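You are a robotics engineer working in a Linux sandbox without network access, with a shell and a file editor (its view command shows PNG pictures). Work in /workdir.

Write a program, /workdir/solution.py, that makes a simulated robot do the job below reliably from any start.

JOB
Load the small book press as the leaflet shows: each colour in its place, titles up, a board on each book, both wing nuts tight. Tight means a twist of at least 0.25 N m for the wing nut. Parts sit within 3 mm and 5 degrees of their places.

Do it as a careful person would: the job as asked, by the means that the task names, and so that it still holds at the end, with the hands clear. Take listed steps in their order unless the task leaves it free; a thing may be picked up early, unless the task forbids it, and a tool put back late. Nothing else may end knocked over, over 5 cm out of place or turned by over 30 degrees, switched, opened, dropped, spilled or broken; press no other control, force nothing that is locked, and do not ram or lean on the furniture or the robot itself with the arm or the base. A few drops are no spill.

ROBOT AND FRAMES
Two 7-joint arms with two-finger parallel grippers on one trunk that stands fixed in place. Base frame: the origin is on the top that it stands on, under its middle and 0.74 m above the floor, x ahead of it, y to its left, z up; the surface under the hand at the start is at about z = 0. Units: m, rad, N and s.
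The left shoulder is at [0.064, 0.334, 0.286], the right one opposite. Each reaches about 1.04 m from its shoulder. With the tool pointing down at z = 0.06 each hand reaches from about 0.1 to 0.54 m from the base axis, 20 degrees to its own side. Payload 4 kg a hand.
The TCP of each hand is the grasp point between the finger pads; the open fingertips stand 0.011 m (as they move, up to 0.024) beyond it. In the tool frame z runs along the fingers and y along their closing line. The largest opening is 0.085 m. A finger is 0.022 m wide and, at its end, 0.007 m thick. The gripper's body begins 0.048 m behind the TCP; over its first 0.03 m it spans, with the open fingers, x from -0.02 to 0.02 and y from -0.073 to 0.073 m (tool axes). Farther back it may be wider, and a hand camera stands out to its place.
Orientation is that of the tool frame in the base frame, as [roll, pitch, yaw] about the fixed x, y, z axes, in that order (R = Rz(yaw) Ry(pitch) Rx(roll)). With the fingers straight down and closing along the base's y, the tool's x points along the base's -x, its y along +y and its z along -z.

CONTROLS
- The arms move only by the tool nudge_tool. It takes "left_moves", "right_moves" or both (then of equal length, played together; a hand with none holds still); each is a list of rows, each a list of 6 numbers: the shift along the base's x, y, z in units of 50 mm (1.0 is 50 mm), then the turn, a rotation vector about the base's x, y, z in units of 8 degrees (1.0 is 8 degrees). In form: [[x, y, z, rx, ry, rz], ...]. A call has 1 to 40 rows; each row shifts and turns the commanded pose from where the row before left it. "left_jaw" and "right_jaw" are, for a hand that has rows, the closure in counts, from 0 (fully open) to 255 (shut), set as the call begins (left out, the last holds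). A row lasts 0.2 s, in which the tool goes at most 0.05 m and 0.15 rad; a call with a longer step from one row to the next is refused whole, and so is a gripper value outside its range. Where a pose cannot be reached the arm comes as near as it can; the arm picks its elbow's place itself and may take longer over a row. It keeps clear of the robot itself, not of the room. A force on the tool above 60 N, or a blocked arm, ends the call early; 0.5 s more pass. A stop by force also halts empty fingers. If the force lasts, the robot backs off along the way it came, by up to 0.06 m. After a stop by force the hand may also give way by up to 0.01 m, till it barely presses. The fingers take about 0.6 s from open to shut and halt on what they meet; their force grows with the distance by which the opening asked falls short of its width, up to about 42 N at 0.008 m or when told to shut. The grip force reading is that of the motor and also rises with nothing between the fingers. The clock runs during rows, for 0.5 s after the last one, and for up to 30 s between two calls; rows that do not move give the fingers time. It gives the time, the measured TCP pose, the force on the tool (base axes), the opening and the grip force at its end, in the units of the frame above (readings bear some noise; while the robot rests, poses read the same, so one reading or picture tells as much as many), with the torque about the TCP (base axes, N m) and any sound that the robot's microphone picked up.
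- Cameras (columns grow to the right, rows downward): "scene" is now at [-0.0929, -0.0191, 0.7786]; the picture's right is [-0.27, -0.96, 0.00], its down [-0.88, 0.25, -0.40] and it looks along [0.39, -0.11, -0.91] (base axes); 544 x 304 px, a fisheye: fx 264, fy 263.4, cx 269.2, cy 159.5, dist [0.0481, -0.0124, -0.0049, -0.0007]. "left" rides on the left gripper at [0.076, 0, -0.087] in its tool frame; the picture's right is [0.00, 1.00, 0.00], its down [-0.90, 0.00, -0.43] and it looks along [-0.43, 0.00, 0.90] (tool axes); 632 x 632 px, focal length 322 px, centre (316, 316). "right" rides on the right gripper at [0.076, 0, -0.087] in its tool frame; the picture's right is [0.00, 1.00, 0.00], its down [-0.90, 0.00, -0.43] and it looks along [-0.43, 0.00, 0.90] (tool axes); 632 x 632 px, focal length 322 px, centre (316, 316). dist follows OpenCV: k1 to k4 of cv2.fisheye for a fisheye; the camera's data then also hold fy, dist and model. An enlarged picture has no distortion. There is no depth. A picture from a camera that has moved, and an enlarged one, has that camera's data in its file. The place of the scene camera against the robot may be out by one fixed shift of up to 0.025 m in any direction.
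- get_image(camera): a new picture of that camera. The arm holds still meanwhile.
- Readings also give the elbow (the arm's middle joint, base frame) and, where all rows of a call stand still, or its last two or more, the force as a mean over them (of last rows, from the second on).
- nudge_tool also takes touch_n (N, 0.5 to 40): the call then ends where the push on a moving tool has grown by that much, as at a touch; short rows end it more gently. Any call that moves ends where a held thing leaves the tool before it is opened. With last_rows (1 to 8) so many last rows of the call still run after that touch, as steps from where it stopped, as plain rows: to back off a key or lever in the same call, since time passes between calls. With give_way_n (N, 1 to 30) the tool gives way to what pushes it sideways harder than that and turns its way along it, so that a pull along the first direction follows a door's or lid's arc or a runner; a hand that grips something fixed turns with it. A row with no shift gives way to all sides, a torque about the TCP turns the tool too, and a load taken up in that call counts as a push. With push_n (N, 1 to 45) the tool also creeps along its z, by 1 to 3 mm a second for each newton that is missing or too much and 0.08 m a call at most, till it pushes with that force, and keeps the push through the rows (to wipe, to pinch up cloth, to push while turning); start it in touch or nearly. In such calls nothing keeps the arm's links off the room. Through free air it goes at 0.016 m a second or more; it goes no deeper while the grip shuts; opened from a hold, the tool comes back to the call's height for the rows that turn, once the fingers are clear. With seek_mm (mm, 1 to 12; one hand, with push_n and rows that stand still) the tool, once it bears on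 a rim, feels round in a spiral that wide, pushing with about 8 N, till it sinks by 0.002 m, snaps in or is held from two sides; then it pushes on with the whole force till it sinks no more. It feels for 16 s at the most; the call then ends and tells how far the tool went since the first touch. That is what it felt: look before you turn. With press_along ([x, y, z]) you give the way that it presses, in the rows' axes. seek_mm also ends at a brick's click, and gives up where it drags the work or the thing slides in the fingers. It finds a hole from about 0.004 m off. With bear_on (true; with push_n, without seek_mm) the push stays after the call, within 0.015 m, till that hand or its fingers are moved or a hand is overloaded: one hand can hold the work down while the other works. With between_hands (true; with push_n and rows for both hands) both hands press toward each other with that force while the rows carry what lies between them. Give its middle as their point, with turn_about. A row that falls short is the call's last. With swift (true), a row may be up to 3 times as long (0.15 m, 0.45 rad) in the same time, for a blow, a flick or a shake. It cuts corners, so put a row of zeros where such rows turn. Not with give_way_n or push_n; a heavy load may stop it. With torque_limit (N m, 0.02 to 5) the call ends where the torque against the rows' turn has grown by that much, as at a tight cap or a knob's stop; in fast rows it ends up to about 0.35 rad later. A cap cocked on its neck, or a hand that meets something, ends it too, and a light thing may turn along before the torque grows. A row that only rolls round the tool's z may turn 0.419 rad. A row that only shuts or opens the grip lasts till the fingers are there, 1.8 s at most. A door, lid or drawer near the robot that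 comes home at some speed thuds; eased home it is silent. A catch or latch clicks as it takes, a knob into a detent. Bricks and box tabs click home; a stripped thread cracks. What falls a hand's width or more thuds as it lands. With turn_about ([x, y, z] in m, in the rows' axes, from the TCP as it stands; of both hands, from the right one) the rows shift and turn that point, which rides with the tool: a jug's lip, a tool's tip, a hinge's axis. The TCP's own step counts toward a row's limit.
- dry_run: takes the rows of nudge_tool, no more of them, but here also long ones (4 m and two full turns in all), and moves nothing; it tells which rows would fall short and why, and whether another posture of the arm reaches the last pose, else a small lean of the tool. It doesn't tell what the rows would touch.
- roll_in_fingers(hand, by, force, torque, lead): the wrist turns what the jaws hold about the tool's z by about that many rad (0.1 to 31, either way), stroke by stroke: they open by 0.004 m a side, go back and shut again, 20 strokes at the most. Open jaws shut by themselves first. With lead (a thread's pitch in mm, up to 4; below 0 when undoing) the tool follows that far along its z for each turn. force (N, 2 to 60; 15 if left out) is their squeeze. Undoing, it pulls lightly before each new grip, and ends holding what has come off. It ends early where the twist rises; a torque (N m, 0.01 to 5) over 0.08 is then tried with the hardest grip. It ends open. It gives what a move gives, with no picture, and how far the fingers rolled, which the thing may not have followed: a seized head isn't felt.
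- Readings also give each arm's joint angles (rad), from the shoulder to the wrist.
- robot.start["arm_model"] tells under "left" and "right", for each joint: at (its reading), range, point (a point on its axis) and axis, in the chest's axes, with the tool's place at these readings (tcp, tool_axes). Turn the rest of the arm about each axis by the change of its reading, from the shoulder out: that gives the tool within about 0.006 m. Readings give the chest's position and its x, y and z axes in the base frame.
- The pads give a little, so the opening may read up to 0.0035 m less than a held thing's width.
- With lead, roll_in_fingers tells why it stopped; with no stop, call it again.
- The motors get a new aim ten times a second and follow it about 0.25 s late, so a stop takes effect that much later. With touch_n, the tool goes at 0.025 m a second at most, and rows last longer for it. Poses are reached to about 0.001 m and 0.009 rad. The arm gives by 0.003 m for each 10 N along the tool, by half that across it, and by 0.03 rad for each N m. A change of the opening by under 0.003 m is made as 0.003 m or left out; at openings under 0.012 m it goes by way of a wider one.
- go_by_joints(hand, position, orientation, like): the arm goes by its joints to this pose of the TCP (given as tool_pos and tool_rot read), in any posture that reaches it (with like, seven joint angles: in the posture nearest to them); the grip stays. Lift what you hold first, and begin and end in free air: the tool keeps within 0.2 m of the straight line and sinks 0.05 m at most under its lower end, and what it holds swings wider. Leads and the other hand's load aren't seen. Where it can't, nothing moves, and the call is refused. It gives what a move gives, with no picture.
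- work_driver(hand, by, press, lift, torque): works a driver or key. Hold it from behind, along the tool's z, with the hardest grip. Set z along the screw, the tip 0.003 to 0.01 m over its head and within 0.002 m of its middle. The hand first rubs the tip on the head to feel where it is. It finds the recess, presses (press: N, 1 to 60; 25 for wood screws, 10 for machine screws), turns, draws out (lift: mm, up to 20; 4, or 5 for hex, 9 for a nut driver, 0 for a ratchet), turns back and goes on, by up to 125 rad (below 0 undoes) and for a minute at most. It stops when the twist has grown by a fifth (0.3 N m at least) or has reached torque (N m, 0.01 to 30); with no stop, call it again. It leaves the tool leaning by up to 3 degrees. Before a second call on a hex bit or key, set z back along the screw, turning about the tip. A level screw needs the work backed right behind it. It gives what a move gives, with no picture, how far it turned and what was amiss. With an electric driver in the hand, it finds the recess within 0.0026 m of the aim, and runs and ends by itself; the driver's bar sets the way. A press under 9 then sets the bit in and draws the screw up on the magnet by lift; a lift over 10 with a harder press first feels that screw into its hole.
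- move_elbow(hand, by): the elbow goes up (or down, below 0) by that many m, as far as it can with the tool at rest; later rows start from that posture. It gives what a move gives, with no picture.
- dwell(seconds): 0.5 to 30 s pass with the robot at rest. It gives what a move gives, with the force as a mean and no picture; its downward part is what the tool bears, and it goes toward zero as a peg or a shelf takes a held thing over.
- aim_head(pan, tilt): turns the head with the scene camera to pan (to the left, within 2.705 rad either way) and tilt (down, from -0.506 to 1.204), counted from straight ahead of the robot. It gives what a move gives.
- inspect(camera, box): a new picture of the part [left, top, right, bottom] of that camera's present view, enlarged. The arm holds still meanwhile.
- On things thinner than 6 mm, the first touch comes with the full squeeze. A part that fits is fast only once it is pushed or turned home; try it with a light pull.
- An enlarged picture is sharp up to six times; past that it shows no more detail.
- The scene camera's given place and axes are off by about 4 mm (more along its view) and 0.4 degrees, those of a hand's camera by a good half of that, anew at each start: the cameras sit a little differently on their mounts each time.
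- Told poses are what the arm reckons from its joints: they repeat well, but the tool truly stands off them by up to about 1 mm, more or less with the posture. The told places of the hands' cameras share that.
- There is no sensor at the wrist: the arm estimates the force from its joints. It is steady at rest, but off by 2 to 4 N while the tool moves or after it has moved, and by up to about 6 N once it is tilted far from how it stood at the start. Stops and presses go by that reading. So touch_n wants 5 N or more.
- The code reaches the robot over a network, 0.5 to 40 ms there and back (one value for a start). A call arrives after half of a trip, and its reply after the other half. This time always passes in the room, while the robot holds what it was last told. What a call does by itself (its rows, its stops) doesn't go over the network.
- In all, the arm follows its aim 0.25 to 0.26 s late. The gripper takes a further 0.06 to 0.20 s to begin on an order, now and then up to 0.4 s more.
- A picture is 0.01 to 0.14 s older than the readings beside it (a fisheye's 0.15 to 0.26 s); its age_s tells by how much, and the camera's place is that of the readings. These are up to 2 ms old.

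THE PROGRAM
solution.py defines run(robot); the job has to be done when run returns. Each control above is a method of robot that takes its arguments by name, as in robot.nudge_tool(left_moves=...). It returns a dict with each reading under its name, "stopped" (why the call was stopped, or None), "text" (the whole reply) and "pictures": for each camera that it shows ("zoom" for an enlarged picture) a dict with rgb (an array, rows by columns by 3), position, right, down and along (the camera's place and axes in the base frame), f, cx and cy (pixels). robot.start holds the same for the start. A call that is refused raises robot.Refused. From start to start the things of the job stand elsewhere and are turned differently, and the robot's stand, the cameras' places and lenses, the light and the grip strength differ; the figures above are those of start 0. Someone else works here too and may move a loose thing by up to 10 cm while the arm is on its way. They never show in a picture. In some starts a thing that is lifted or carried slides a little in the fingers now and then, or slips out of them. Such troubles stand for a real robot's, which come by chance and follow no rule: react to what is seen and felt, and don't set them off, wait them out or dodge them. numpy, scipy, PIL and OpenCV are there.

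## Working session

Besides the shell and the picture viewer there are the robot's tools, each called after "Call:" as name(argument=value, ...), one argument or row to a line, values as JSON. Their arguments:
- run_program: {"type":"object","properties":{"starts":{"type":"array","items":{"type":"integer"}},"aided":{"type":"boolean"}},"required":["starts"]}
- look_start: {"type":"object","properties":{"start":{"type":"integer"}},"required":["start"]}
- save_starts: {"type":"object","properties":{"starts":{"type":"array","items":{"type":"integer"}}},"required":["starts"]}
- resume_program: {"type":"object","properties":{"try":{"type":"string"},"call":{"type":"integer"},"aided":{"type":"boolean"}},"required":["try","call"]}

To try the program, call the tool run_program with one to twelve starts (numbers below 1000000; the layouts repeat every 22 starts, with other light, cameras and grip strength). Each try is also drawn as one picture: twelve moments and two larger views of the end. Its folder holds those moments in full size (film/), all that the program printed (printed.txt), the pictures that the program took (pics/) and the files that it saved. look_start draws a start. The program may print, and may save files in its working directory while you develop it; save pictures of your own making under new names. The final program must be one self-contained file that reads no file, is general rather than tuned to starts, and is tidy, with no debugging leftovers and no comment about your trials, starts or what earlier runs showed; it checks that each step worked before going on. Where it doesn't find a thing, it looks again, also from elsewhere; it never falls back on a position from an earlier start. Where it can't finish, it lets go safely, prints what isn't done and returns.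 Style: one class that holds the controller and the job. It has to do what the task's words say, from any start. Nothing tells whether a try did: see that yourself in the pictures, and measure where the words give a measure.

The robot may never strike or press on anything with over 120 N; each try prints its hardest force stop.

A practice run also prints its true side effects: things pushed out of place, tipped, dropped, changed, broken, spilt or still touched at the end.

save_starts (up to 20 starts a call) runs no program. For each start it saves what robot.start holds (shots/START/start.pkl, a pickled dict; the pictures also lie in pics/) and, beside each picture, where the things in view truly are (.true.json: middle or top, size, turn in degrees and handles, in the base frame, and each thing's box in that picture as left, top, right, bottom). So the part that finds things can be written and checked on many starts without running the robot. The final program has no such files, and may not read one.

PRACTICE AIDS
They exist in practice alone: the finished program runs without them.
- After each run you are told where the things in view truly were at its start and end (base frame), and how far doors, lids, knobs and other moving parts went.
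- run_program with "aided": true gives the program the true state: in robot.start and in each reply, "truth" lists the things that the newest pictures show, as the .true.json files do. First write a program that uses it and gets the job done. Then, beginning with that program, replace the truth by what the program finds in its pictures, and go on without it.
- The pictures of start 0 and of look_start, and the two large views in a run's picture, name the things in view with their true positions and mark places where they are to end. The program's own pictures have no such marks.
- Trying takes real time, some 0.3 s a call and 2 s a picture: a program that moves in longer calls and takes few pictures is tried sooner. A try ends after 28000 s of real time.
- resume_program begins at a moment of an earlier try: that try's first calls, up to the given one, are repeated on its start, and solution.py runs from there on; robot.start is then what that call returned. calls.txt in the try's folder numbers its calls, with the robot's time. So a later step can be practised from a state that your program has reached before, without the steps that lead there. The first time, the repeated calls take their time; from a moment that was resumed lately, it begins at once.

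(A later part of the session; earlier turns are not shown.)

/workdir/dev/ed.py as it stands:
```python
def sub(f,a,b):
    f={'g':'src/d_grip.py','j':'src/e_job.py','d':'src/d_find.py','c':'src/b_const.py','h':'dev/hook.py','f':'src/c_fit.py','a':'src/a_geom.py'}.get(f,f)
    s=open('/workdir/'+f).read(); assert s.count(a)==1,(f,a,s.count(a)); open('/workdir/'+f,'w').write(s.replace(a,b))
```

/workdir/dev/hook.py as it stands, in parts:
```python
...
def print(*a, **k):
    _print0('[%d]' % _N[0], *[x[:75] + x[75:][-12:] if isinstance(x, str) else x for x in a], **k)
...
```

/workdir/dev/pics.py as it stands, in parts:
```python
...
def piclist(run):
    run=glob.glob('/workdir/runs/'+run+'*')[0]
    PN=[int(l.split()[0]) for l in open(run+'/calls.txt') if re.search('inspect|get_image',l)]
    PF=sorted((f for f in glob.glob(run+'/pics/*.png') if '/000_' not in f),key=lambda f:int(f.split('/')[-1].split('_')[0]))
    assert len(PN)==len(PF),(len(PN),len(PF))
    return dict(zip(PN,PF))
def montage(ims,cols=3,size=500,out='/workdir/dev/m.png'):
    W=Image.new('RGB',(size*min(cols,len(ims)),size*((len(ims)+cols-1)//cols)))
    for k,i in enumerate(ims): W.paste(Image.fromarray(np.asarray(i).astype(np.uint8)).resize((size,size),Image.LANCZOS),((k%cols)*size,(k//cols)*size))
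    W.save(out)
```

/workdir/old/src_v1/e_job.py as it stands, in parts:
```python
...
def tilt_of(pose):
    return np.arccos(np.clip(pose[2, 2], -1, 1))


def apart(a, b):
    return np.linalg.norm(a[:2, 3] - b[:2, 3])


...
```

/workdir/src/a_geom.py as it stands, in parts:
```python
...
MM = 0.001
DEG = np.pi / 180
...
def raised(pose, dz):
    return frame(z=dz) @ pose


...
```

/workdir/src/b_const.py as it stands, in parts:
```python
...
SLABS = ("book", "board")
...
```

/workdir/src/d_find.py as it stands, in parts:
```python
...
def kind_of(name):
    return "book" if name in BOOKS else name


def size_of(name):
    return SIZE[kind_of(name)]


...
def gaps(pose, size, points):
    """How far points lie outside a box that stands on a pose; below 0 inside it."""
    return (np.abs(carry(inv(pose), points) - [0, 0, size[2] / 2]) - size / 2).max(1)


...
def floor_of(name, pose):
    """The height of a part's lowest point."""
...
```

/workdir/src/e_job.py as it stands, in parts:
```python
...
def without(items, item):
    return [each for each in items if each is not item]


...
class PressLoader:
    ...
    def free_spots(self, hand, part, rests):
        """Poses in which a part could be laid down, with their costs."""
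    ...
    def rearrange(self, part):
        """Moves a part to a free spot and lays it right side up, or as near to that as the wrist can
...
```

```bash
cd /workdir && sed -n 366,382p src/e_job.py && sed -n 404,550p src/e_job.py && sed -n 674,703p src/e_job.py && sed -n 839,903p src/e_job.py
```

```text
    def locate(self, name):
        """The loose parts of a name, the highest first; they are looked for if none is known."""
        if not any(part.name == name for part in self.loose):
            self.survey([name])
        low, high = self.area
        points = low + np.array(list(product(np.linspace(0, 1, 3), np.linspace(0, 1, 6)))) * (high - low)
        for point in sorted(points, key=lambda point: np.linalg.norm(point - self.last_hunt)):
            if not any(part.name == name for part in self.loose):
                self.hunt(name, point)
        parts = [part for part in self.loose if part.name == name]
        if not parts:
            self.missed = []
            raise Failed(f"the {name} is nowhere to be seen")
        return sorted(parts, key=lambda part: -round(middle_of(name, part.pose)[2] / 0.006))

    # ------------------------------------------------------------ choosing a grip

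    def effort(self, hand, tool):
        """What a pose costs the arm, and for reaching out to the other hand or to where other things may stand."""
        cost, axis = strain(hand, tool), carry(tool, [[0, 0, 0], [0, 0, -WRIST_BACK]])
        if cost >= NO_WAY or min(HANDS[hand] * (axis[:, 1] - self.berth(other_than(hand))[1, 3])) < HAND_ROOM:
            return 2 * NO_WAY
        points = carry(tool, hand_corners(OPEN)).reshape(-1, 3)
        excess = (self.beyond(points) - np.minimum(0.07 + 0.7 * points[:, 2], 0.17)).max()
        return cost + strain(hand, overhead(tool)) + max(0, excess) / 0.015

    def plan(self, hand, part, goals, exact):
        """Chooses a grip on a part and one of the goals for it, which come with their costs."""
        if self.covered(part.name, part.pose):
            return None
        points = self.obstacles(hand, part)
        goals = [goal for goal in goals if exact or gaps(goal[0], size_of(part.name), points).min() > 4 * MM]
        options = []
        for grip in grips(kind_of(part.name)):
            take = part.pose @ grip.pose
            cost = grip.awkward + self.effort(hand, take) if grip.exact or not exact else NO_WAY
            if cost < NO_WAY and not any(apart(take, each) < 0.045 and abs(take[:3, 1] @ each[:3, 1]) > 0.9
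                                         for each in self.blocked):
                cost += crowding(take, grip.width, floor_of(part.name, part.pose), points)
                options += [(cost + extra + self.effort(hand, goal @ grip.pose), grip, goal)
                            for goal, extra in goals if cost < NO_WAY]
        queue = [(cost, number, False) for number, (cost, _, _) in enumerate(options) if cost < NO_WAY]
        heapq.heapify(queue)
        refusals = 0
        while queue and queue[0][0] < NO_WAY and refusals < 12:
            cost, number, complete = heapq.heappop(queue)
            _, grip, goal = options[number]
            if not complete:
                cost += crowding(goal @ grip.pose, grip.width, floor_of(part.name, goal), points)
                heapq.heappush(queue, (cost, number, True))
                continue
            self.make_room(hand)
            if self.reaches(hand, part.pose @ grip.pose, goal @ grip.pose):
                return SimpleNamespace(hand=hand, part=part, grip=grip, goal=goal)
            refusals += 1
        return None

    # ------------------------------------------------------------ taking a part

    def confirm(self, hand, part, least):
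        """Measures a part from close by, and forgets it if it is not there."""
        view = self.look_at(hand, part.name, part.pose)
        found = measure_lying(view, part.name, part.pose, [0.005, 0.005, 0.001, 0.007, 0.007, 0.1], 4 * MM, least)
        if found.support < least:
            self.loose, self.missed = without(self.loose, part), self.missed + [part]
            raise Failed(f"the {part.name} is not where it was seen")
        change = inv(part.pose) @ found.pose
        part.pose = level(found.pose) if tilt_of(found.pose) < 1.5 * DEG else found.pose
        return change

    def take(self, plan):
        """Grips a part and tells where it is in the tool's frame, or nothing if it needs a new plan."""
        hand, part, grip = plan.hand, plan.part, plan.grip
        opening = min(grip.width + 10 * MM, OPEN)
        self.errand = errand_of(hand, part.name, opening, grip.width)
        self.blocked.append(part.pose @ grip.pose)  # unless the hand gets there
        self.travel(hand, raised(self.blocked[-1], LOOK_HEIGHT), opening)
        self.blocked.pop()
        if angle_of(self.confirm(hand, part, CERTAIN)) > 12 * DEG:
            self.errand = None
            return None
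        goal = part.pose @ grip.pose
        self.move(hand, raised(goal, LOOK_HEIGHT))
        short = self.lower(hand, goal, 4 * MM)
        propped = self.state["stopped"] and short > 1.5 * MM  # a finger stands on something, such as a tray's rim
        if np.linalg.norm(self.confirm(hand, part, SURE)[:3, 3]) > 4 * MM:
            raise Failed(f"the {part.name} has shifted")
        if propped:
            growth = fingertip(grip.width) - fingertip(opening)
            if short + growth > size_of(part.name)[2] - TIP_RISE[kind_of(part.name)] - 2.5 * MM:
                self.blocked.append(goal)
                raise Failed(f"the fingers met something beside the {part.name}")
            self.move(hand, raised(self.tool(hand), growth))
        self.jaws(hand, grip.width - 10 * MM)
        self.loose = without(self.loose, part)
        if not self.holds(hand, grip.width):
            if propped:
                self.blocked.append(goal)
            raise Failed(f"the {part.name} is not in the fingers")
        self.errand.origin = self.tool(hand)
        held = inv(self.tool(hand)) @ part.pose
        return frame(y=-carry(held @ grip.pose, [0, 0, fingertip(grip.width)])[1]) @ held

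    def in_hand(self, hand, view, name, held):
        """Measures where a held part is in the tool's frame; it may have slid or swung."""
        tool, closing = self.tool(hand), np.abs(held[1, :2])
        swivel = {"nut": 0.1, "collar": 1e-6}.get(name, 0.03)
        freedom = np.r_[0.005 - 0.002 * closing, 0.002, 0.012 + 0.04 * closing, swivel]
        starts = [tool @ slip for slip in slips_of(name, held, self.width(hand))]
        found = best_fit([view], name, starts, freedom, 3 * MM)
        if found.support < SURE:
            raise Failed(f"the {name} does not show in the fingers")
        hide(view, box_of(found.pose, size_of(name)))
        return inv(tool) @ found.pose

    def put_down(self, hand, goal):
        """Lays what a hand holds on the table or in a tray, and draws the fingers out along their length."""
        self.travel(hand, raised(goal, 0.05))
        self.lower(hand, raised(goal, -3 * MM), 2 * MM)
        self.errand.origin = None
        self.jaws(hand, self.errand.opening)
        self.move(hand, self.aim[hand] @ frame(z=-0.025), stride=5 * MM)

    def free_spots(self, hand, part, rests):
        """Poses in which a part could be laid down, with their costs."""
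        spots = [spot for spot, room in self.spots if np.all(room[:2] > size_of(part.name)[:2] - 5 * MM)
                 and all(apart(spot, each.pose) > 0.035 for each in without(self.loose, part))]
        spots.sort(key=lambda spot: apart(spot, part.pose))
        for spot, rest, yaw in product(spots[:3], rests, range(0, 360, 30)):
            pose = level(spot) @ frame(yaw=yaw * DEG) @ resting(part.name, *rest)
            outward = pose[:2, 3] - SHOULDER[:2] * [1, HANDS[hand]]
            facing_arm = abs(pose[:2, 2] @ outward) / np.linalg.norm(outward)
            changed = apart(pose, part.pose) > 0.02 or angle_of(inv(pose) @ part.pose) > 20 * DEG
            if changed and self.beyond(box_of(pose, size_of(part.name))).max() < TRAY_MARGIN:
                yield pose, 3 * apart(spot, part.pose) + 0.5 * (yaw % 180 != 0) + 2 * facing_arm

    def rearrange(self, part):
        """Moves a part to a free spot and lays it right side up, or as near to that as the wrist can
        turn it in one go. Tells whether there was a way."""
        flat = [(0, 0)] + [(180, 0)] * (kind_of(part.name) not in ("book", "nut"))
        choices = [flat]
        for lean in (35, 45, 90):
            turns = [(lean, 0), (-lean, 0)] + [(0, lean), (0, -lean)] * (kind_of(part.name) in SLABS)
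            if tilt_of(part.pose) > (lean + 15) * DEG:
                choices.append([(roll + over, pitch) for roll, pitch in turns for over, _ in flat])
        for rests, hand in product(choices, self.hands_for(part.pose[:2, 3])):
            if plan := self.plan(hand, part, list(self.free_spots(hand, part, rests)), exact=False):
                if (held := self.take(plan)) is not None:
                    self.put_down(hand, plan.goal @ inv(held))
                return True
        return False

    def make_way(self, part):
        """Does something about a part that cannot be loaded as it lies, or about what is in its way."""
        size = size_of(part.name)
        near = [each for each in without(self.loose, part)
                if gaps(part.pose, size, cloud(each.pose, size_of(each.name))).min() < 0.04]
        near.sort(key=lambda each: apart(each.pose, part.pose))
        if not any(self.rearrange(each) for each in [part] + near):
            self.blocked = []
            raise Failed(f"there is no way to grip the {part.name}")

    # ------------------------------------------------------------ putting it in its place

    def load(self, name, place):
        """Takes a part to its place, or else does what has to be done before it can be."""
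        parts = self.locate(name)
        turns = [turned(name, *turn) for turn in ALIKE[kind_of(name)]]
        plans = (self.plan(hand, part, [(self.press[hand] @ place @ turn, 0) for turn in turns], exact=True)
                 for part in parts for hand in self.hands_for(part.pose[:2, 3]))
        plan = next(filter(None, plans), None)
        if plan is None:
            self.make_way(parts[0])
            return
        if (held := self.take(plan)) is None:
            return
        hand, placed = plan.hand, inv(self.press[plan.hand]) @ plan.goal
        if kind_of(name) in SLABS:
            self.stack(hand, name, held, placed)
        else:
            pose = self.thread(hand, name, held, placed)
        self.errand.origin = None
        self.loaded.append(self.todo.pop(0))
        if name == "nut":
            self.turn_nut(hand, pose, 3.5 * THREAD_PITCH)
        else:
            self.release(hand, plan.grip.width + 8 * MM)
            if name == "beam":
                self.press_home(hand)
            self.review(hand, self.loaded[-1])
        self.errand = None

    # ------------------------------------------------------------ the wing nuts

    def let_go(self):
        """Puts back what a hand still holds, and draws the hand up; tells where a part may be now."""
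        hand, origin = self.errand.hand, self.errand.origin
        if origin is not None and self.holds(hand, self.errand.width):
            self.put_down(hand, origin)
        self.release(hand, self.errand.opening)
        return carry(self.tool(hand), [0, 0, 0.03])

    def recover(self):
        """After a setback or a rearranging: lets go, looks for the part, and checks the press and its load."""
        point = self.let_go()
        errand, self.errand = self.errand, None
        if errand.name and self.missing(errand.name) > 0:
            self.hunt(errand.name, point)
        press = self.press[errand.hand]
        views = self.orbit(errand.hand, press[:2, 3], box_of(press, np.r_[BASE[:2], POST_TOP]))
        try:
            self.see_press(errand.hand, views)
        except Failed:
            self.find_press()
        for entry in filter(self.uppermost, self.loaded[::-1]):
            part = self.review(errand.hand, entry)
            if part and apart(part.pose, part.place) > 2 * MM and self.rearrange(part):
                return  # a part that was shoved is laid aside, to show whether the one under it went along

    def uppermost(self, entry):
        name, place = entry
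        return (kind_of(name) in SLABS and not self.covered(name, self.press["left"] @ place)
                and not any(over[2, 3] > place[2, 3] and over[0, 3] * place[0, 3] >= 0 for _, over in self.loaded))

    def work(self):
        while not self.ended:
            step = len(self.loaded) if self.spots else "start"
            self.tries[step] += 1
            try:
                if self.errand:
                    self.recover()
                elif not self.spots:
                    self.prepare()
                elif self.todo:
                    self.load(*self.todo[0])
                else:
                    self.close()
            except Exception as failure:  # whatever went wrong, the hand must still let go safely
                print(f"Setback: {failure}.")
                self.tries[step] += 4 * (self.errand is None)
            self.ended |= self.tries[step] > 24

    def run(self):
        self.work()
        try:
            if self.errand:
                self.let_go()
            for hand in self.press:
                self.park(hand)
        except (Failed, self.robot.Refused) as failure:
            print(f"The hands are not parked: {failure}.")
        if self.square:
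            print("The press is loaded and both wing nuts are tight.")
        elif self.tight:
            print("Not done: the wing nuts are tight, but the boards under the beam were not seen in their places.")
        else:
            print("Not done: " + "".join(f"load the {name}, " for name, _ in self.todo) + "tighten the wing nuts.")
```

```bash
cd /workdir && sed -n 55,135p runs/091_start226/calls.txt | cut -c1-210; cat dev/pics.py
```

```text
55 93.5 s nudge_tool
56 94.4 s nudge_tool
57 96.7 s nudge_tool
58 96.7 s inspect
59 101.5 s nudge_tool
60 101.5 s inspect
61 106.2 s nudge_tool
62 106.3 s inspect
63 121.1 s nudge_tool
64 121.2 s inspect
65 125.9 s nudge_tool
66 125.9 s inspect
67 130.2 s nudge_tool
68 130.3 s inspect
69 135.0 s nudge_tool
70 135.0 s inspect
71 139.8 s nudge_tool
72 139.8 s inspect
73 155.2 s dry_run
74 158.7 s nudge_tool
75 159.6 s nudge_tool
76 164.1 s nudge_tool
77 164.2 s inspect
78 165.2 s nudge_tool
79 169.5 s nudge_tool
80 169.5 s inspect
81 171.1 s nudge_tool
82 174.5 s nudge_tool
83 175.4 s nudge_tool
84 180.7 s nudge_tool
85 186.9 s nudge_tool
86 188.2 s nudge_tool
87 189.9 s nudge_tool
88 191.0 s nudge_tool
89 192.5 s nudge_tool
90 197.9 s nudge_tool
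91 197.9 s inspect
92 202.8 s nudge_tool
93 202.9 s inspect
94 207.8 s nudge_tool
95 207.8 s inspect
96 219.6 s nudge_tool
97 219.7 s inspect
98 224.4 s nudge_tool
99 224.4 s inspect
100 236.6 s nudge_tool
101 236.6 s inspect
102 241.3 s nudge_tool
103 241.4 s inspect
104 246.1 s nudge_tool
105 246.1 s inspect
106 262.3 s dry_run
107 266.6 s nudge_tool
108 267.5 s nudge_tool
109 272.0 s nudge_tool
110 272.0 s inspect
111 273.1 s nudge_tool
112 277.4 s nudge_tool
113 277.4 s inspect
114 279.0 s nudge_tool
115 282.1 s nudge_tool
116 283.1 s nudge_tool
117 288.4 s nudge_tool
118 294.5 s nudge_tool
119 295.8 s nudge_tool
120 297.7 s nudge_tool
121 298.8 s nudge_tool
122 300.4 s nudge_tool
123 306.7 s nudge_tool
124 306.7 s inspect
125 311.6 s nudge_tool
126 311.7 s inspect
127 316.6 s nudge_tool
128 316.6 s inspect
129 327.6 s nudge_tool
130 327.6 s inspect
131 332.4 s nudge_tool
132 332.4 s inspect
133 343.5 s nudge_tool
134 343.6 s inspect
135 348.3 s nudge_tool
"""helpers: pictures of a run without hook, by call number"""
import glob,json,re,numpy as np,cv2
from PIL import Image
def piclist(run):
    run=glob.glob('/workdir/runs/'+run+'*')[0]
    PN=[int(l.split()[0]) for l in open(run+'/calls.txt') if re.search('inspect|get_image',l)]
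    PF=sorted((f for f in glob.glob(run+'/pics/*.png') if '/000_' not in f),key=lambda f:int(f.split('/')[-1].split('_')[0]))
    assert len(PN)==len(PF),(len(PN),len(PF))
    return dict(zip(PN,PF))
def montage(ims,cols=3,size=500,out='/workdir/dev/m.png'):
    W=Image.new('RGB',(size*min(cols,len(ims)),size*((len(ims)+cols-1)//cols)))
    for k,i in enumerate(ims): W.paste(Image.fromarray(np.asarray(i).astype(np.uint8)).resize((size,size),Image.LANCZOS),((k%cols)*size,(k//cols)*size))
    W.save(out)
```

```bash
cd /workdir && python3 -c "
import sys; sys.path.insert(0,'dev')
from pics import *
P=piclist('091_start226')
ks=[66,77,80,91,93,95,110,113,124,126,128,130]
ks=[k for k in ks if k in P]
print(ks, sorted(P)[:70])
montage([Image.open(P[k]).convert('RGB') for k in ks],cols=4,size=450)
"; ls runs/091_start226; grep -n "def resting" -A12 src/*.py; grep -n "def grips" -A45 src/d_grip.py
```

```text
[66, 77, 80, 91, 93, 95, 110, 113, 124, 126, 128, 130] [3, 7, 9, 11, 13, 17, 19, 21, 23, 26, 27, 28, 29, 30, 31, 32, 33, 34, 35, 36, 37, 38, 39, 40, 41, 42, 43, 44, 49, 52, 58, 60, 62, 64, 66, 68, 70, 72, 77, 80, 91, 93, 95, 97, 99, 101, 103, 105, 110, 113, 124, 126, 128, 130, 132, 134, 136, 138, 143, 146, 157, 159, 161, 165, 167, 169, 171, 173, 178, 181]
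calls.txt
film
film.png
pics
printed.txt
solution.py
src/d_find.py:52:def resting(name, roll, pitch):
src/d_find.py-53-    """A part's pose when it rests so turned on z = 0, with its middle over the origin."""
src/d_find.py-54-    pose = turned(name, roll, pitch)
src/d_find.py-55-    return raised(pose, -floor_of(name, pose))
src/d_find.py-56-
src/d_find.py-57-
src/d_find.py-58-def overlap(a, b):
src/d_find.py-59-    """Whether two parts that were seen would fill the same space."""
src/d_find.py-60-    size = size_of(a.name)
src/d_find.py-61-    core = cloud(a.pose @ frame(z=0.3 * size[2]), size * [0.7, 0.7, 0.4], 6 * MM)
src/d_find.py-62-    return gaps(b.pose, size_of(b.name), core).min() < 0
src/d_find.py-63-
src/d_find.py-64-
115:def grips(kind):
116-    return [*side_grips(kind), *([*wing_grips(), *one_wing_grips()] if kind == "nut" else face_grips(kind))]
117-
118-
119-def crowding(tool, width, floor, points):
120-    """What a grip costs for coming near the points, or near the floor that the part rests on."""
121-    if carry(tool, hand_corners(width))[..., 2].min() < floor + 1 * MM:
122-        return NO_WAY
123-    points = points[points[:, 2] > floor + 4 * MM]
124-    gap = min(clearance(tool, opening, points) for opening in (width, width + 10 * MM))
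125-    return 4 * max(0, 1 - gap / (6 * MM)) ** 2 + NO_WAY * (gap < 1.5 * MM)
126-
127-
128-def overhead(tool):
129-    """A pose, raised if it is lower than things are carried."""
130-    return raised(tool, max(0, CARRY_HEIGHT - tool[2, 3]))
131-
132-
133-def lean_and_yaw(tool):
134-    """How a tool leans about the base's x and y from pointing down, and how it is turned before that."""
135-    lean = np.cross([0, 0, -1], tool[:3, 2]) / np.sinc(tilt_of(tool @ DOWN) / np.pi)
136-    return np.r_[lean[:2], yaw_of(screw([0, 0, 0], -lean) @ tool)]
137-
138-
139-def from_shoulder(hand, tool):
140-    """Where the wrist's bend is from the shoulder."""
141-    return carry(tool, [0, 0, -WRIST_BACK]) - SHOULDER * [1, HANDS[hand], 1]
142-
143-
144-def bearing(hand, tool):
145-    x, y, _ = from_shoulder(hand, tool)
146-    return np.arctan2(y, x)
147-
148-
149-def wrist_roll(hand, tool):
150-    return wrap(yaw_of(tool) - bearing(hand, tool))
151-
152-
153-def strain(hand, tool):
154-    """About 0 for a pose that the arm takes with ease, and over NO_WAY for one that it cannot take."""
155-    reach = np.linalg.norm(from_shoulder(hand, tool))
156-    spare = min(reach - WRIST_RANGE[0], WRIST_RANGE[1] - reach)
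157-    roll, lean = abs(wrist_roll(hand, tool)), tilt_of(tool @ DOWN)
158-    if spare < 0 or roll > 2.85 or lean > 58 * DEG:
159-        return 2 * NO_WAY
160-    return max(0, 1 - spare / 0.02) ** 2 + (roll / 2.6) ** 6 + (lean / (50 * DEG)) ** 4
```

View /workdir/dev/m.png

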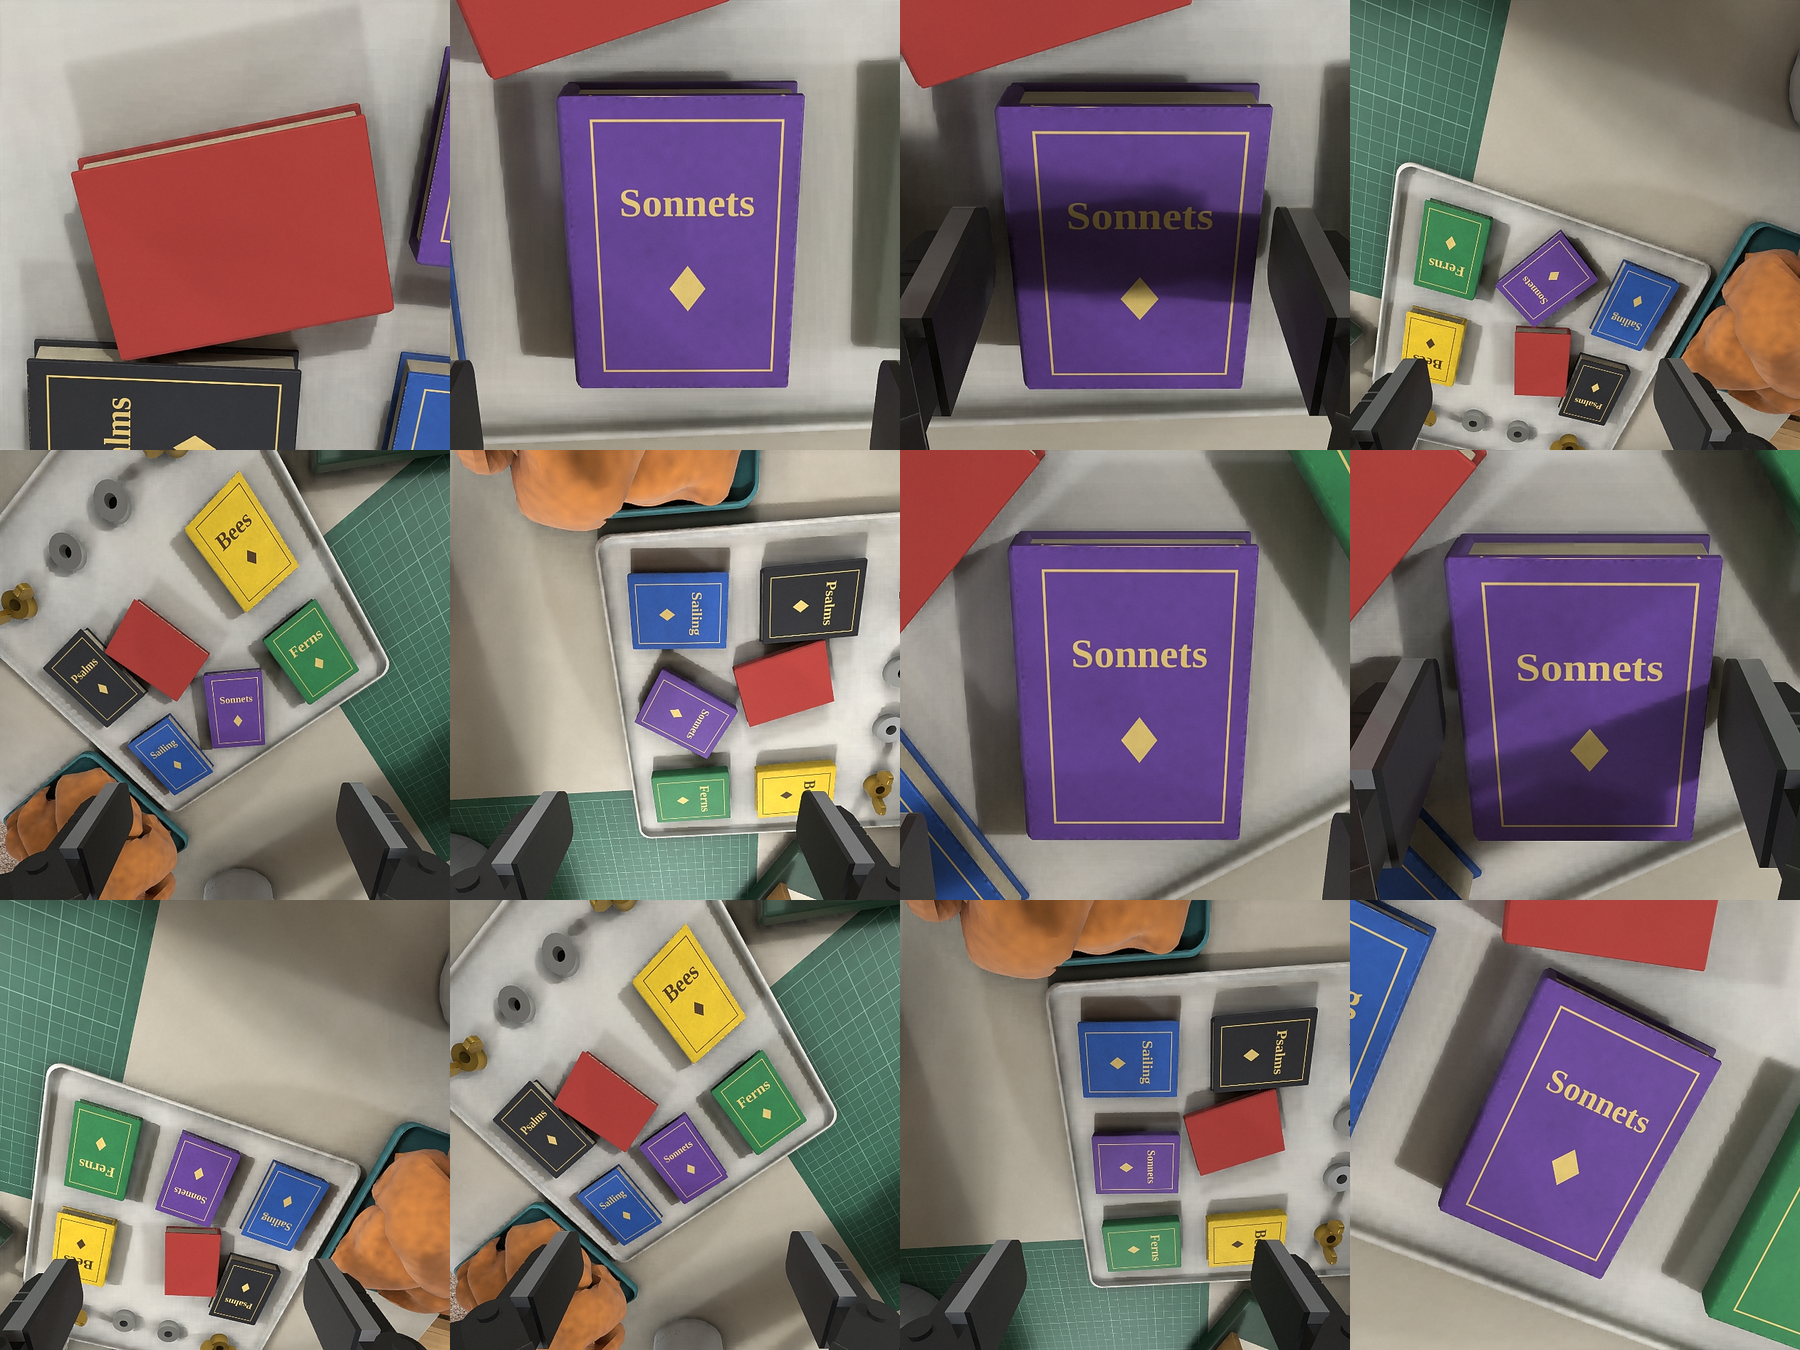

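```bash
cd /workdir && sed -n 36,60p src/e_job.py && sed -n 277,341p src/e_job.py && sed -n 383,403p src/e_job.py && sed -n 823,838p src/e_job.py && sed -n 1,114p src/d_grip.py && grep -n "TRAY_MARGIN\|^BOOK\|^BOARD\|^SIZES\|^BASE" src/b_const.py && cat build.sh dev/mkres.py
```

```text
    def __init__(self, robot):
        self.robot, self.state = robot, robot.start
        self.lens = robot.start["pictures"]
        self.aim = {hand: self.tool(hand) for hand in HANDS}  # the commanded poses
        self.mount = {hand: inv(self.tool(hand)) @ camera_of(self.lens[hand]) for hand in HANDS}
        self.mend = {hand: np.eye(4) for hand in HANDS}  # how each camera truly sits on its mount
        self.cast = {hand: np.zeros(2, np.float32) for hand in HANDS}
        self.press = {}  # its pose as each arm reckons it
        self.area = None  # the corners of the rectangle in which the press and the parts were found
        self.spots = []  # where a part may be put down, and the room there: the first places and the trays' middles
        self.loose = []  # the parts that have been seen lying about
        self.last_hunt = np.zeros(2)  # where a lost part was last looked for
        self.missed = []  # those that a close look did not bear out
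        self.blocked = []  # the grips at which a finger met something
        self.clutter = np.zeros((0, 3))  # points of other things that have been seen to stand near the trays
        self.todo, self.loaded = list(places()), []
        self.tries = Counter()
        self.errand = None  # what a hand is in the middle of
        self.tight = False  # both nuts have been felt to be so
        self.square = False  # the boards under the beam have been seen in their places
        self.ended = False

    # ------------------------------------------------------------ readings and moves

    def missing(self, name):
        return sum(each == name for each, _ in self.todo) - sum(part.name == name for part in self.loose)

    def beyond(self, points):
        """How far points lie outside the area of the work."""
        return np.abs(np.clip(points[..., :2], *self.area) - points[..., :2]).max(-1)

    def believable(self, part):
        """Whether a part could lie there: near the work, not in the press's load, and not where one
        has been looked for in vain before."""
        middle, press = middle_of(part.name, part.pose), self.press["left"]
        load = [SimpleNamespace(name=name, pose=press @ place) for name, place in self.loaded]
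        return ((self.area is None or self.beyond(middle) < 0.12)
                and gaps(press, BASE, middle[None])[0] > 0 and not any(overlap(part, each) for each in load)
                and sum(each.name == part.name and overlap(part, each) for each in self.missed) < 2)

    def wanted(self, part, besides=()):
        """Whether a sighting could be one of the parts that are still unaccounted for."""
        return (self.missing(part.name) > sum(each.name == part.name for each in besides) and self.believable(part)
                and not any(overlap(part, each) for each in [*self.loose, *besides]))

    def survey(self, names):
        """Looks over both trays, and then closely at whatever may be a missing part."""
        guesses = []
        for hand in HANDS:
            self.park(hand)
        for hand in HANDS:
            view = self.look(hand)
            guesses += [SimpleNamespace(name=name, pose=pose, score=score, hand=hand) for name in names
                        for score, pose in search(view, part_stencil(name), TRAY_FLOOR, [0.35, view.camera[1, 3]],
                                                  [0.16, 0.25], 10 if name == "board" else 5)]
        parts = []
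        for guess in sorted(guesses, key=lambda guess: -guess.score):
            if self.wanted(guess, [part for part in parts if part.merit > CERTAIN]):
                view = self.look_at(guess.hand, guess.name, guess.pose)
                freedom = [0.005, 0.005, 0.002, 0.01, 0.01, 0.15]
                parts.append(measure_lying(view, guess.name, guess.pose, freedom, 3 * MM, CERTAIN))
        for part in sorted(parts, key=lambda part: -part.merit):
            if part.merit > SURE and part.support > 0.6 and self.wanted(part):
                self.loose.append(part)

    def hunt(self, name, point):
        """Looks from several sides for a part that may lie, lean or stand anyhow near a point."""
        point, half = np.clip(point[:2], *self.area), 0.12 if name == "beam" else 0.11
        self.last_hunt = point
        hand = self.hands_for(point)[0]
        views = self.orbit(hand, point, corners(half + 0.03, half + 0.03, 0.02, *point))
        tops = [box_of(pose, size)[:, 2].max() for pose, size in self.solids(hand, posts=False)
                if gaps(pose, size, np.r_[point, pose[2, 3]][None])[0] < half]
        floors = [TRAY_FLOOR] + list(np.unique(np.round(np.array(tops) / 0.008)) * 0.008)
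        ways = [(rest, TRAY_FLOOR) for rest in RESTS[kind_of(name)][1:]] + [((0, 0), floor) for floor in floors]
        guesses = [guess for (rest, floor), view in product(ways, views)
                   for guess in search(view, part_stencil(name, rest), floor, point, half, 6 if name == "board" else 2)]
        parts = []
        for _, pose in sorted(guesses, key=lambda guess: -guess[0]):
            guess = SimpleNamespace(name=name, pose=pose)
            if len(parts) < 60 and not any(part.merit > 0.7 and overlap(guess, part) for part in parts):
                parts.append(measure(views, name, pose, [0.01, 0.01, 0.01, 0.25, 0.25, 0.25], 7 * MM))
        checked = [part for part in self.loose if part.name == name]
        for part in sorted(parts, key=lambda part: -part.merit):
            if (part.merit > SURE and self.missing(name) > 0 and self.believable(part)
                    and not any(overlap(part, each) for each in checked)):
                checked.append(part)
                self.check_sighting(hand, name, part.pose)

    def hands_for(self, point):
        return sorted(HANDS, key=lambda hand: HANDS[hand] * (self.press[hand][1, 3] - point[1]))

    def solids(self, hand, but=None, posts=True):
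        """The press, its load and the loose parts, as boxes with their poses."""
        press = self.press[hand]
        solids = [(press, BASE), (press @ frame(0, FENCE_Y, BASE[2]), FENCE)]
        solids += [(press @ frame(side * POST_X), np.array([7 * MM, 7 * MM, POST_TOP])) for side in (-1, 1) if posts]
        solids += [(press @ place, size_of(name)) for name, place in self.loaded]
        return solids + [(part.pose, size_of(part.name)) for part in without(self.loose, but)]

    def obstacles(self, hand, but=None):
        return np.vstack([cloud(pose, size) for pose, size in self.solids(hand, but)] + [self.clutter])

    def covered(self, name, pose):
        """Whether a loose part lies on a part in this pose."""
        size = size_of(name)
        return any(middle_of(each.name, each.pose)[2] > middle_of(name, pose)[2] + 4 * MM
                   and gaps(raised(pose, 6 * MM), size, cloud(each.pose, size_of(each.name))).min() < -1 * MM
                   for each in self.loose)

    def prepare(self):
        self.find_press()
        self.press["left"] = self.calibrate("left", self.press["left"])
        self.press["right"] = self.calibrate("right", self.press["left"])
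        self.survey(dict(self.todo))
        grouped = [part.pose for part in self.loose
                   if sum(apart(part.pose, each.pose) < 0.13 for each in self.loose) > 1]
        points = np.array(grouped + [self.berth(hand) for hand in HANDS])[:, :2, 3]
        self.area = points.min(0), points.max(0)
        self.loose = list(filter(self.believable, self.loose))
        self.spots = [(part.pose, size_of(part.name)) for part in self.loose]
        for hand in HANDS:
            if tray := [box_of(*spot) for spot in self.spots if self.hands_for(spot[0][:2, 3])[0] == hand]:
                low, high = np.min(tray, (0, 1)), np.max(tray, (0, 1))
                self.spots.append((frame(*(low + high)[:2] / 2, TRAY_FLOOR), high - low + 0.03))



# ---------------------------------------------------------------- the hand's shape, and grips

def fingertip(width):
    """How far the fingertips stand beyond the TCP at an opening."""
    link = 57.15 * MM
    return np.sqrt(link ** 2 - (width / 2 - 5 * MM) ** 2) - 32.1 * MM


def hand_boxes(width):
    """The gripper as boxes in the tool's frame; its body and its camera come last."""
    h, t = width / 2 / MM, fingertip(width) / MM
    finger = [([-11, h, t - 39], [11, h + 7.5, t]), ([-8, h + 7, t - 39], [8, h + 13, t - 12]),
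              ([-13.5, h + 1, t - 66], [13.5, h + 27, t - 38]),
              ([-19.5, h - 3, t - 75], [19.5, h + 15, t - 43]),
              ([-13.5, 20, -100], [13.5, 54 + 0.45 * h, -48])]
    boxes = finger + [([a[0], -b[1], a[2]], [b[0], -a[1], b[2]]) for a, b in finger]
    boxes += [([-19, -25, -80], [19, 25, -53]), ([-38, -45, -340], [38, 45, -78]),
              ([38, -26, -135], [104, 26, -74])]
    return np.array(boxes) * MM


@lru_cache(None)
def hand_corners(width):
    return np.array([list(product(*box.T)) for box in hand_boxes(width)])


def hide(view, points):
    """Marks what lies behind a convex body as out of sight."""
    uv = pixels(view, carry(inv(view.camera), points))
    hidden = np.zeros(view.clear.shape, np.uint8)
    cv2.fillConvexPoly(hidden, cv2.convexHull(np.clip(uv, -2e4, 2e4).astype(np.int32)), 1)
    view.clear = view.clear & (cv2.dilate(hidden, np.ones((7, 7), np.uint8)) == 0)


def past_fence(view, press):
    """A view of the press's load, of which the fence hides some from a camera behind it."""
    if carry(inv(press), view.camera[:3, 3])[1] > FENCE_Y:
        hide(view, box_of(press @ frame(0, FENCE_Y, BASE[2]), FENCE))
    return view


def clearance(tool, width, points):
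    """How near the hand comes to any of the points."""
    points = carry(inv(tool), points)
    points = points[(np.abs(points[:, 1]) < 0.09) & (np.abs(points[:, 0] - 0.03) < 0.09), None]
    boxes = hand_boxes(width)
    outside = np.maximum(np.maximum(boxes[:, 0] - points, points - boxes[:, 1]), 0)
    return np.linalg.norm(outside, axis=-1).min(initial=0.02)


def grip_at(tips, width, awkward, exact=False):
    """A way to hold a part, given by the pose of the fingertips' ends in its frame: the tool's pose,
    the width, how awkward it is, and whether the part can be put into the press with it."""
    return SimpleNamespace(pose=tips @ frame(z=fingertip(width)) @ DOWN, width=width, awkward=awkward, exact=exact)


def side_grips(kind):
    """The grips on a part's sides, from above or from below."""
    x, y, z = SIZE[kind]
    if kind in SLABS:
        spans, offsets = [(90, x), (0, y)], (0, -10, 10, -20, 20)
    elif kind == "beam":
        spans, offsets = [(0, y)], (8, 20)  # off its middle, so that a hole stays in view
    elif kind == "collar":
        spans, offsets = [(yaw, x) for yaw in range(0, 180, 30)], (0,)
    else:
        spans, offsets = [(0, y)], (0,)
    leans = (0, -8, 8, -15, 15, -22, 22, -33, 33, -45, 45, -90, 90)
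    for (yaw, width), end, offset, lean, shallow, roll in product(spans, (0, 180), offsets, leans, (0, 2), (0, 180)):
        slant, steep = np.sin(lean * DEG), abs(lean) > 25
        rise = z / 2 if abs(lean) == 90 else TIP_RISE[kind] + (shallow + 11 * abs(slant)) * MM
        tips = (turned(kind, roll) @ frame(yaw=(yaw + end) * DEG)
                @ screw([(offset - 10 * slant * steep) * MM, 0, rise], [0, lean * DEG, 0]))
        awkward = abs(offset) / 40 + min(abs(lean) / 15, 1) ** 2 + abs(lean) / 90 + shallow + 2 * (width != spans[0][1])
        yield grip_at(tips, width, awkward, lean == 0 if kind == "nut" else not steep)


def face_grips(kind):
    """The grips on the faces of a part that stands on an edge."""
    for yaw, roll in product(range(0, 360, 30 if kind == "collar" else 180 if kind == "beam" else 90), (90, -90)):
        x, y, z = SIZE[kind]
        edge = (x if yaw % 180 else y) / 2
        axes = screw([0, 0, z / 2], [0, 0, yaw * DEG]) @ screw([0, 0, 0], [roll * DEG, 0, 0])
        yield grip_at(axes @ frame(z=edge - 11 * MM), z, 2)


def wing_grips():
    """The grips across the tips of a nut's wings, from any side, at which the pads cover both tips well."""
    reach, height = WING[2]
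    for end, skew, lean, aside, depth in product((90, 270), (0, -7, 7, -14, 14), range(0, 360, 15),
                                                 (0, -4, 4), (4, 6, 7.5, 9)):
        axes = frame(z=height, yaw=(end + skew) * DEG) @ screw([0, 0, 0], [0, lean * DEG, 0])
        off_x, _, off_z = np.abs(carry(inv(axes), [reach, np.sign(skew) * WING_HALF, height])) / MM
        cover = min(11 - abs(aside) - off_x, depth - off_z - abs(skew) / 10)
        if cover > 3.9:
            yield grip_at(axes @ frame(aside * MM, 0, -depth * MM), 2 * reach, 4 + abs(skew) / 30 - cover / 3)


def one_wing_grips():
    """The grips on the edges of one wing, with a finger between the two, for a nut that lies in a tight spot."""
    inner, outer = WING[4:6].mean(0), WING[1:3].mean(0)
    (x, z), (out, up), width = (inner + outer) / 2, outer - inner, np.linalg.norm(outer - inner)
    hub = cloud(np.eye(4), np.array([2 * HUB_RADIUS, 2 * HUB_RADIUS, HUB_HEIGHT]), 2 * MM)
    for side, end, lean, aside, depth in product((0, 180), (90, 270), range(-105, 106, 15), (0, -4, 4, -7, 7), (4, 6)):
        wing = frame(yaw=side * DEG) @ screw([x, 0, z], [0, np.arctan2(-up, out), 0])
        axes = wing @ frame(yaw=end * DEG) @ screw([0, 0, 0], [0, lean * DEG, 0])
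        grip = grip_at(axes @ frame(aside * MM, 0, -depth * MM), width, 6 - depth / 3)
        if clearance(grip.pose, width, hub) > 1 * MM:
            yield grip


@lru_cache(None)
6:BASE = np.array([240, 110, 22]) * MM
23:BOOKS = ("red", "blue", "green", "yellow", "purple", "black")
48:TRAY_MARGIN = 42 * MM  # about how far the trays reach beyond the middles of the parts in them
#!/bin/bash
cd /workdir
cat src/*.py > solution.py
if [ "$1" != final ]; then cat dev/hook.py >> solution.py; fi
python3 -m py_compile solution.py && echo built
"""mkres.py RUN CALL [exp.py]: solution.py that resumes from the snapshot taken at that call"""
import sys,pickle,glob,base64,zlib,os
run=glob.glob('/workdir/runs/'+sys.argv[1]+'*')[0]
D=pickle.load(open(run+'/log.pkl','rb'))
if len(sys.argv)<3:
    print([(k[1],v) for k,v in D['snap'].items() if isinstance(k,tuple)]); sys.exit()
n=int(sys.argv[2])
src=''.join(open(f).read() for f in sorted(glob.glob('/workdir/src/*.py')))+open('/workdir/dev/hook.py').read()
src+='\nimport base64 as _b, zlib as _z\n_S=%r\n'%base64.b64encode(zlib.compress(D['snap'][n])).decode()
src+='''
def _restore(robot):
    x=PressLoader.__new__(PressLoader); x.robot,x.state=robot,robot.start
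    vars(x).update(_pickle.loads(_z.decompress(_b.b64decode(_S)))); _N[0]=%d
    return x
def _run0(robot):
    _restore(robot).work()
'''%n
if len(sys.argv)>3: src+=open(sys.argv[3]).read()
open('/workdir/solution.py','w').write(src)
```

```bash
cd /workdir && cp -r src old/src_final_f && python3 - <<'E'
import sys; sys.path.insert(0,'dev')
from ed import sub
sub('j','''        goals = [goal for goal in goals if exact or gaps(goal[0], size_of(part.name), points).min() > 4 * MM]
''','''        goals = [(goal, extra) for goal, extra in goals if exact or gaps(
            goal, size_of(part.name), points[points[:, 2] > floor_of(part.name, goal) + 2 * MM]).min() > 4 * MM]
''')
sub('j','''    def free_spots(self, hand, part, rests):
        """Poses in which a part could be laid down, with their costs."""
        spots = [spot for spot, room in self.spots if np.all(room[:2] > size_of(part.name)[:2] - 5 * MM)
                 and all(apart(spot, each.pose) > 0.035 for each in without(self.loose, part))]
        spots.sort(key=lambda spot: apart(spot, part.pose))
        for spot, rest, yaw in product(spots[:3], rests, range(0, 360, 30)):
''','''    def free_spots(self, hand, part, rests, shunned):
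        """Poses in which a part could be laid down, with their costs. To get well away from a shunned
        part, it may also go flat on top of a book or a board."""
        others = without(self.loose, part)
        spots = [(spot, room, 0) for spot, room in self.spots if all(apart(spot, each.pose) > 0.035 for each in others)]
        if shunned and (0, 0) in rests:
            spots += [(raised(each.pose, size_of(each.name)[2]), size_of(each.name), 1) for each in others
                      if kind_of(each.name) in SLABS and tilt_of(each.pose) < 3 * DEG]
        spots = sorted(((spot, cost + 3 * apart(spot, part.pose)) for spot, room, cost in spots
                        if np.all(room[:2] > size_of(part.name)[:2] - 5 * MM)
                        and not (shunned and apart(spot, shunned.pose) < 0.085)), key=lambda spot: spot[1])
        for (spot, cost), rest, yaw in product(spots[:3], rests, range(0, 360, 30)):
''')
sub('j','''yield pose, 3 * apart(spot, part.pose) + 0.5''','''yield pose, cost + 0.5''')
sub('j','''    def rearrange(self, part):''','''    def rearrange(self, part, shunned=None):''')
sub('j','''list(self.free_spots(hand, part, rests)), exact''','''list(self.free_spots(hand, part, rests, shunned)), exact''')
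sub('j','''        if not any(self.rearrange(each) for each in [part] + near):
''','''        moves = [(part, None), *product(near, [part]), *product(near, [None])]
        if not any(self.rearrange(*move) for move in moves):
''')
E
grep -n "^def apart" -A3 src/*.py; grep -n "^def raised" -A3 src/*.py; grep -n "^SIZE" -A5 src/b_const.py; grep -n "TRAY_FLOOR =" src/b_const.py; awk 'length>120' src/e_job.py; ./build.sh; sed -n 1,60p dev/hook.py
```

```text
src/a_geom.py:64:def apart(a, b):
src/a_geom.py-65-    """How far two poses lie from each other, seen from above."""
src/a_geom.py-66-    return np.linalg.norm(a[:2, 3] - b[:2, 3])
src/a_geom.py-67-
src/a_geom.py:52:def raised(pose, dz):
src/a_geom.py-53-    return frame(z=dz) @ pose
src/a_geom.py-54-
src/a_geom.py-55-
16:SIZE = {"book": np.array([52, 72, 14]) * MM, "board": np.array([56, 74, 9]) * MM,
17-        "beam": np.array([236, 34, 18]) * MM, "collar": np.array([24, 24, 9]) * MM,
18-        "nut": np.array([47, 20.8, 24.6]) * MM}
19-
20-# The leaflet's layers from the bottom up, left and right as seen with the fence at the back.
21-LAYERS = [("red", "blue"), ("board", "board"), ("green", "yellow"), ("board", "board"),
46:TRAY_FLOOR = 3 * MM  # about where the loose parts lie
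built


# ================= development hooks (not part of the final program)
import sys as _sys, pickle as _pickle, traceback as _tb, time as _time
_LOG = []; _N = [0]; _FITS = []
class _Spy:
    def __init__(s, robot):
        s._r = robot; s.start = robot.start; s.Refused = robot.Refused
    def __getattr__(s, name):
        f = getattr(s._r, name)
        def call(**a):
            _N[0] += 1
            try:
                r = f(**a)
            except Exception as e:
                _LOG.append((_N[0], name, a, repr(e))); raise
            keep = {k: v for k, v in r.items() if k != 'pictures'}
            keep['pictures'] = {k: {**v, 'rgb': None} for k, v in (r.get('pictures') or {}).items()}
            _LOG.append((_N[0], name, a, keep))
            if r.get('stopped') and 'as much as was asked' not in str(r['stopped']) and 'left the tool' not in r['stopped'] and 'torque grew' not in r['stopped']: print('  stopped: %s' % r['stopped'][8:90])
            return r
        return call
_fit0 = fit
def fit(views, pose, model, freedom, reach=4 * MM, mount_freedom=None):
    r = _fit0(views, pose, model, freedom, reach, mount_freedom)
    if len(views) == 1:
        v = views[0]; e = find_edges(v, r.pose, model, 0.7 * MM)
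        if e is not None:
            _FITS.append(dict(n=_N[0], start=pose, pose=r.pose, support=r.support, camera=v.camera, f=v.f, centre=v.centre, cast=v.cast,
                              clear=np.packbits(v.clear), uv=pixels(v, carry(inv(v.camera) @ r.pose, e.points)).astype(np.float32),
                              miss=misses(v, r.pose, e)[0].astype(np.float32), weight=e.weight.astype(np.float32), model=model.__qualname__))
    return r
_SNAP = {}
def _snap(method):
    f = getattr(PressLoader, method)
    def g(self, *a, **k):
        _SNAP[_N[0]] = _pickle.dumps({x: y for x, y in vars(self).items() if x not in ('robot', 'state', 'lens')} | {'lens': {h: {**v, 'rgb': [0] * 632} for h, v in self.lens.items()}})
        _SNAP['at', _N[0]] = method
        return f(self, *a, **k)
    setattr(PressLoader, method, g)
for _m in ('load', 'recover', 'close'): _snap(_m)
_HUNTS = []; _hunt0 = PressLoader.hunt
def _hunt(self, name, point):
    _HUNTS.append([_N[0], name, point, _pickle.dumps({x: y for x, y in vars(self).items() if x not in ('robot', 'state', 'lens')})])
    _hunt0(self, name, point); _HUNTS[-1].append(_N[0])
PressLoader.hunt = _hunt
_NOTES = []
def _wrap(method, say):
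    f = getattr(PressLoader, method)
    def g(self, *a, **k):
        t = _time.process_time()
        r = f(self, *a, **k)
        say(self, a, r, _time.process_time() - t)
        return r
    setattr(PressLoader, method, g)
_wrap('pull_tight', lambda s, a, r, t: _NOTES.append('T%.2f' % r))
_wrap('see_nut', lambda s, a, r, t: _NOTES.append('g%.1f@%.0f' % (1e3 * (r[2, 3] - (s.press[a[0]] @ a[1][1])[2, 3]), yaw_of(r) / DEG % 180)))
_wrap('hunt', lambda s, a, r, t: print('hunt', a[0], np.round(a[1][:2], 3), '%.0fs' % t, [(np.round(p.pose[:3, 3], 3).tolist(), round(tilt_of(p.pose) / DEG), round(float(getattr(p, 'support', 0)), 2)) for p in s.loose if p.name == a[0]][-1:]))
_wrap('survey', lambda s, a, r, t: print('survey %.0fs' % t, len(s.loose), 'least merit %.2f' % min([getattr(p, 'merit', 1) for p in s.loose] + [1])))
_wrap('see_clutter', lambda s, a, r, t: print('clutter', len(s.clutter)))
```

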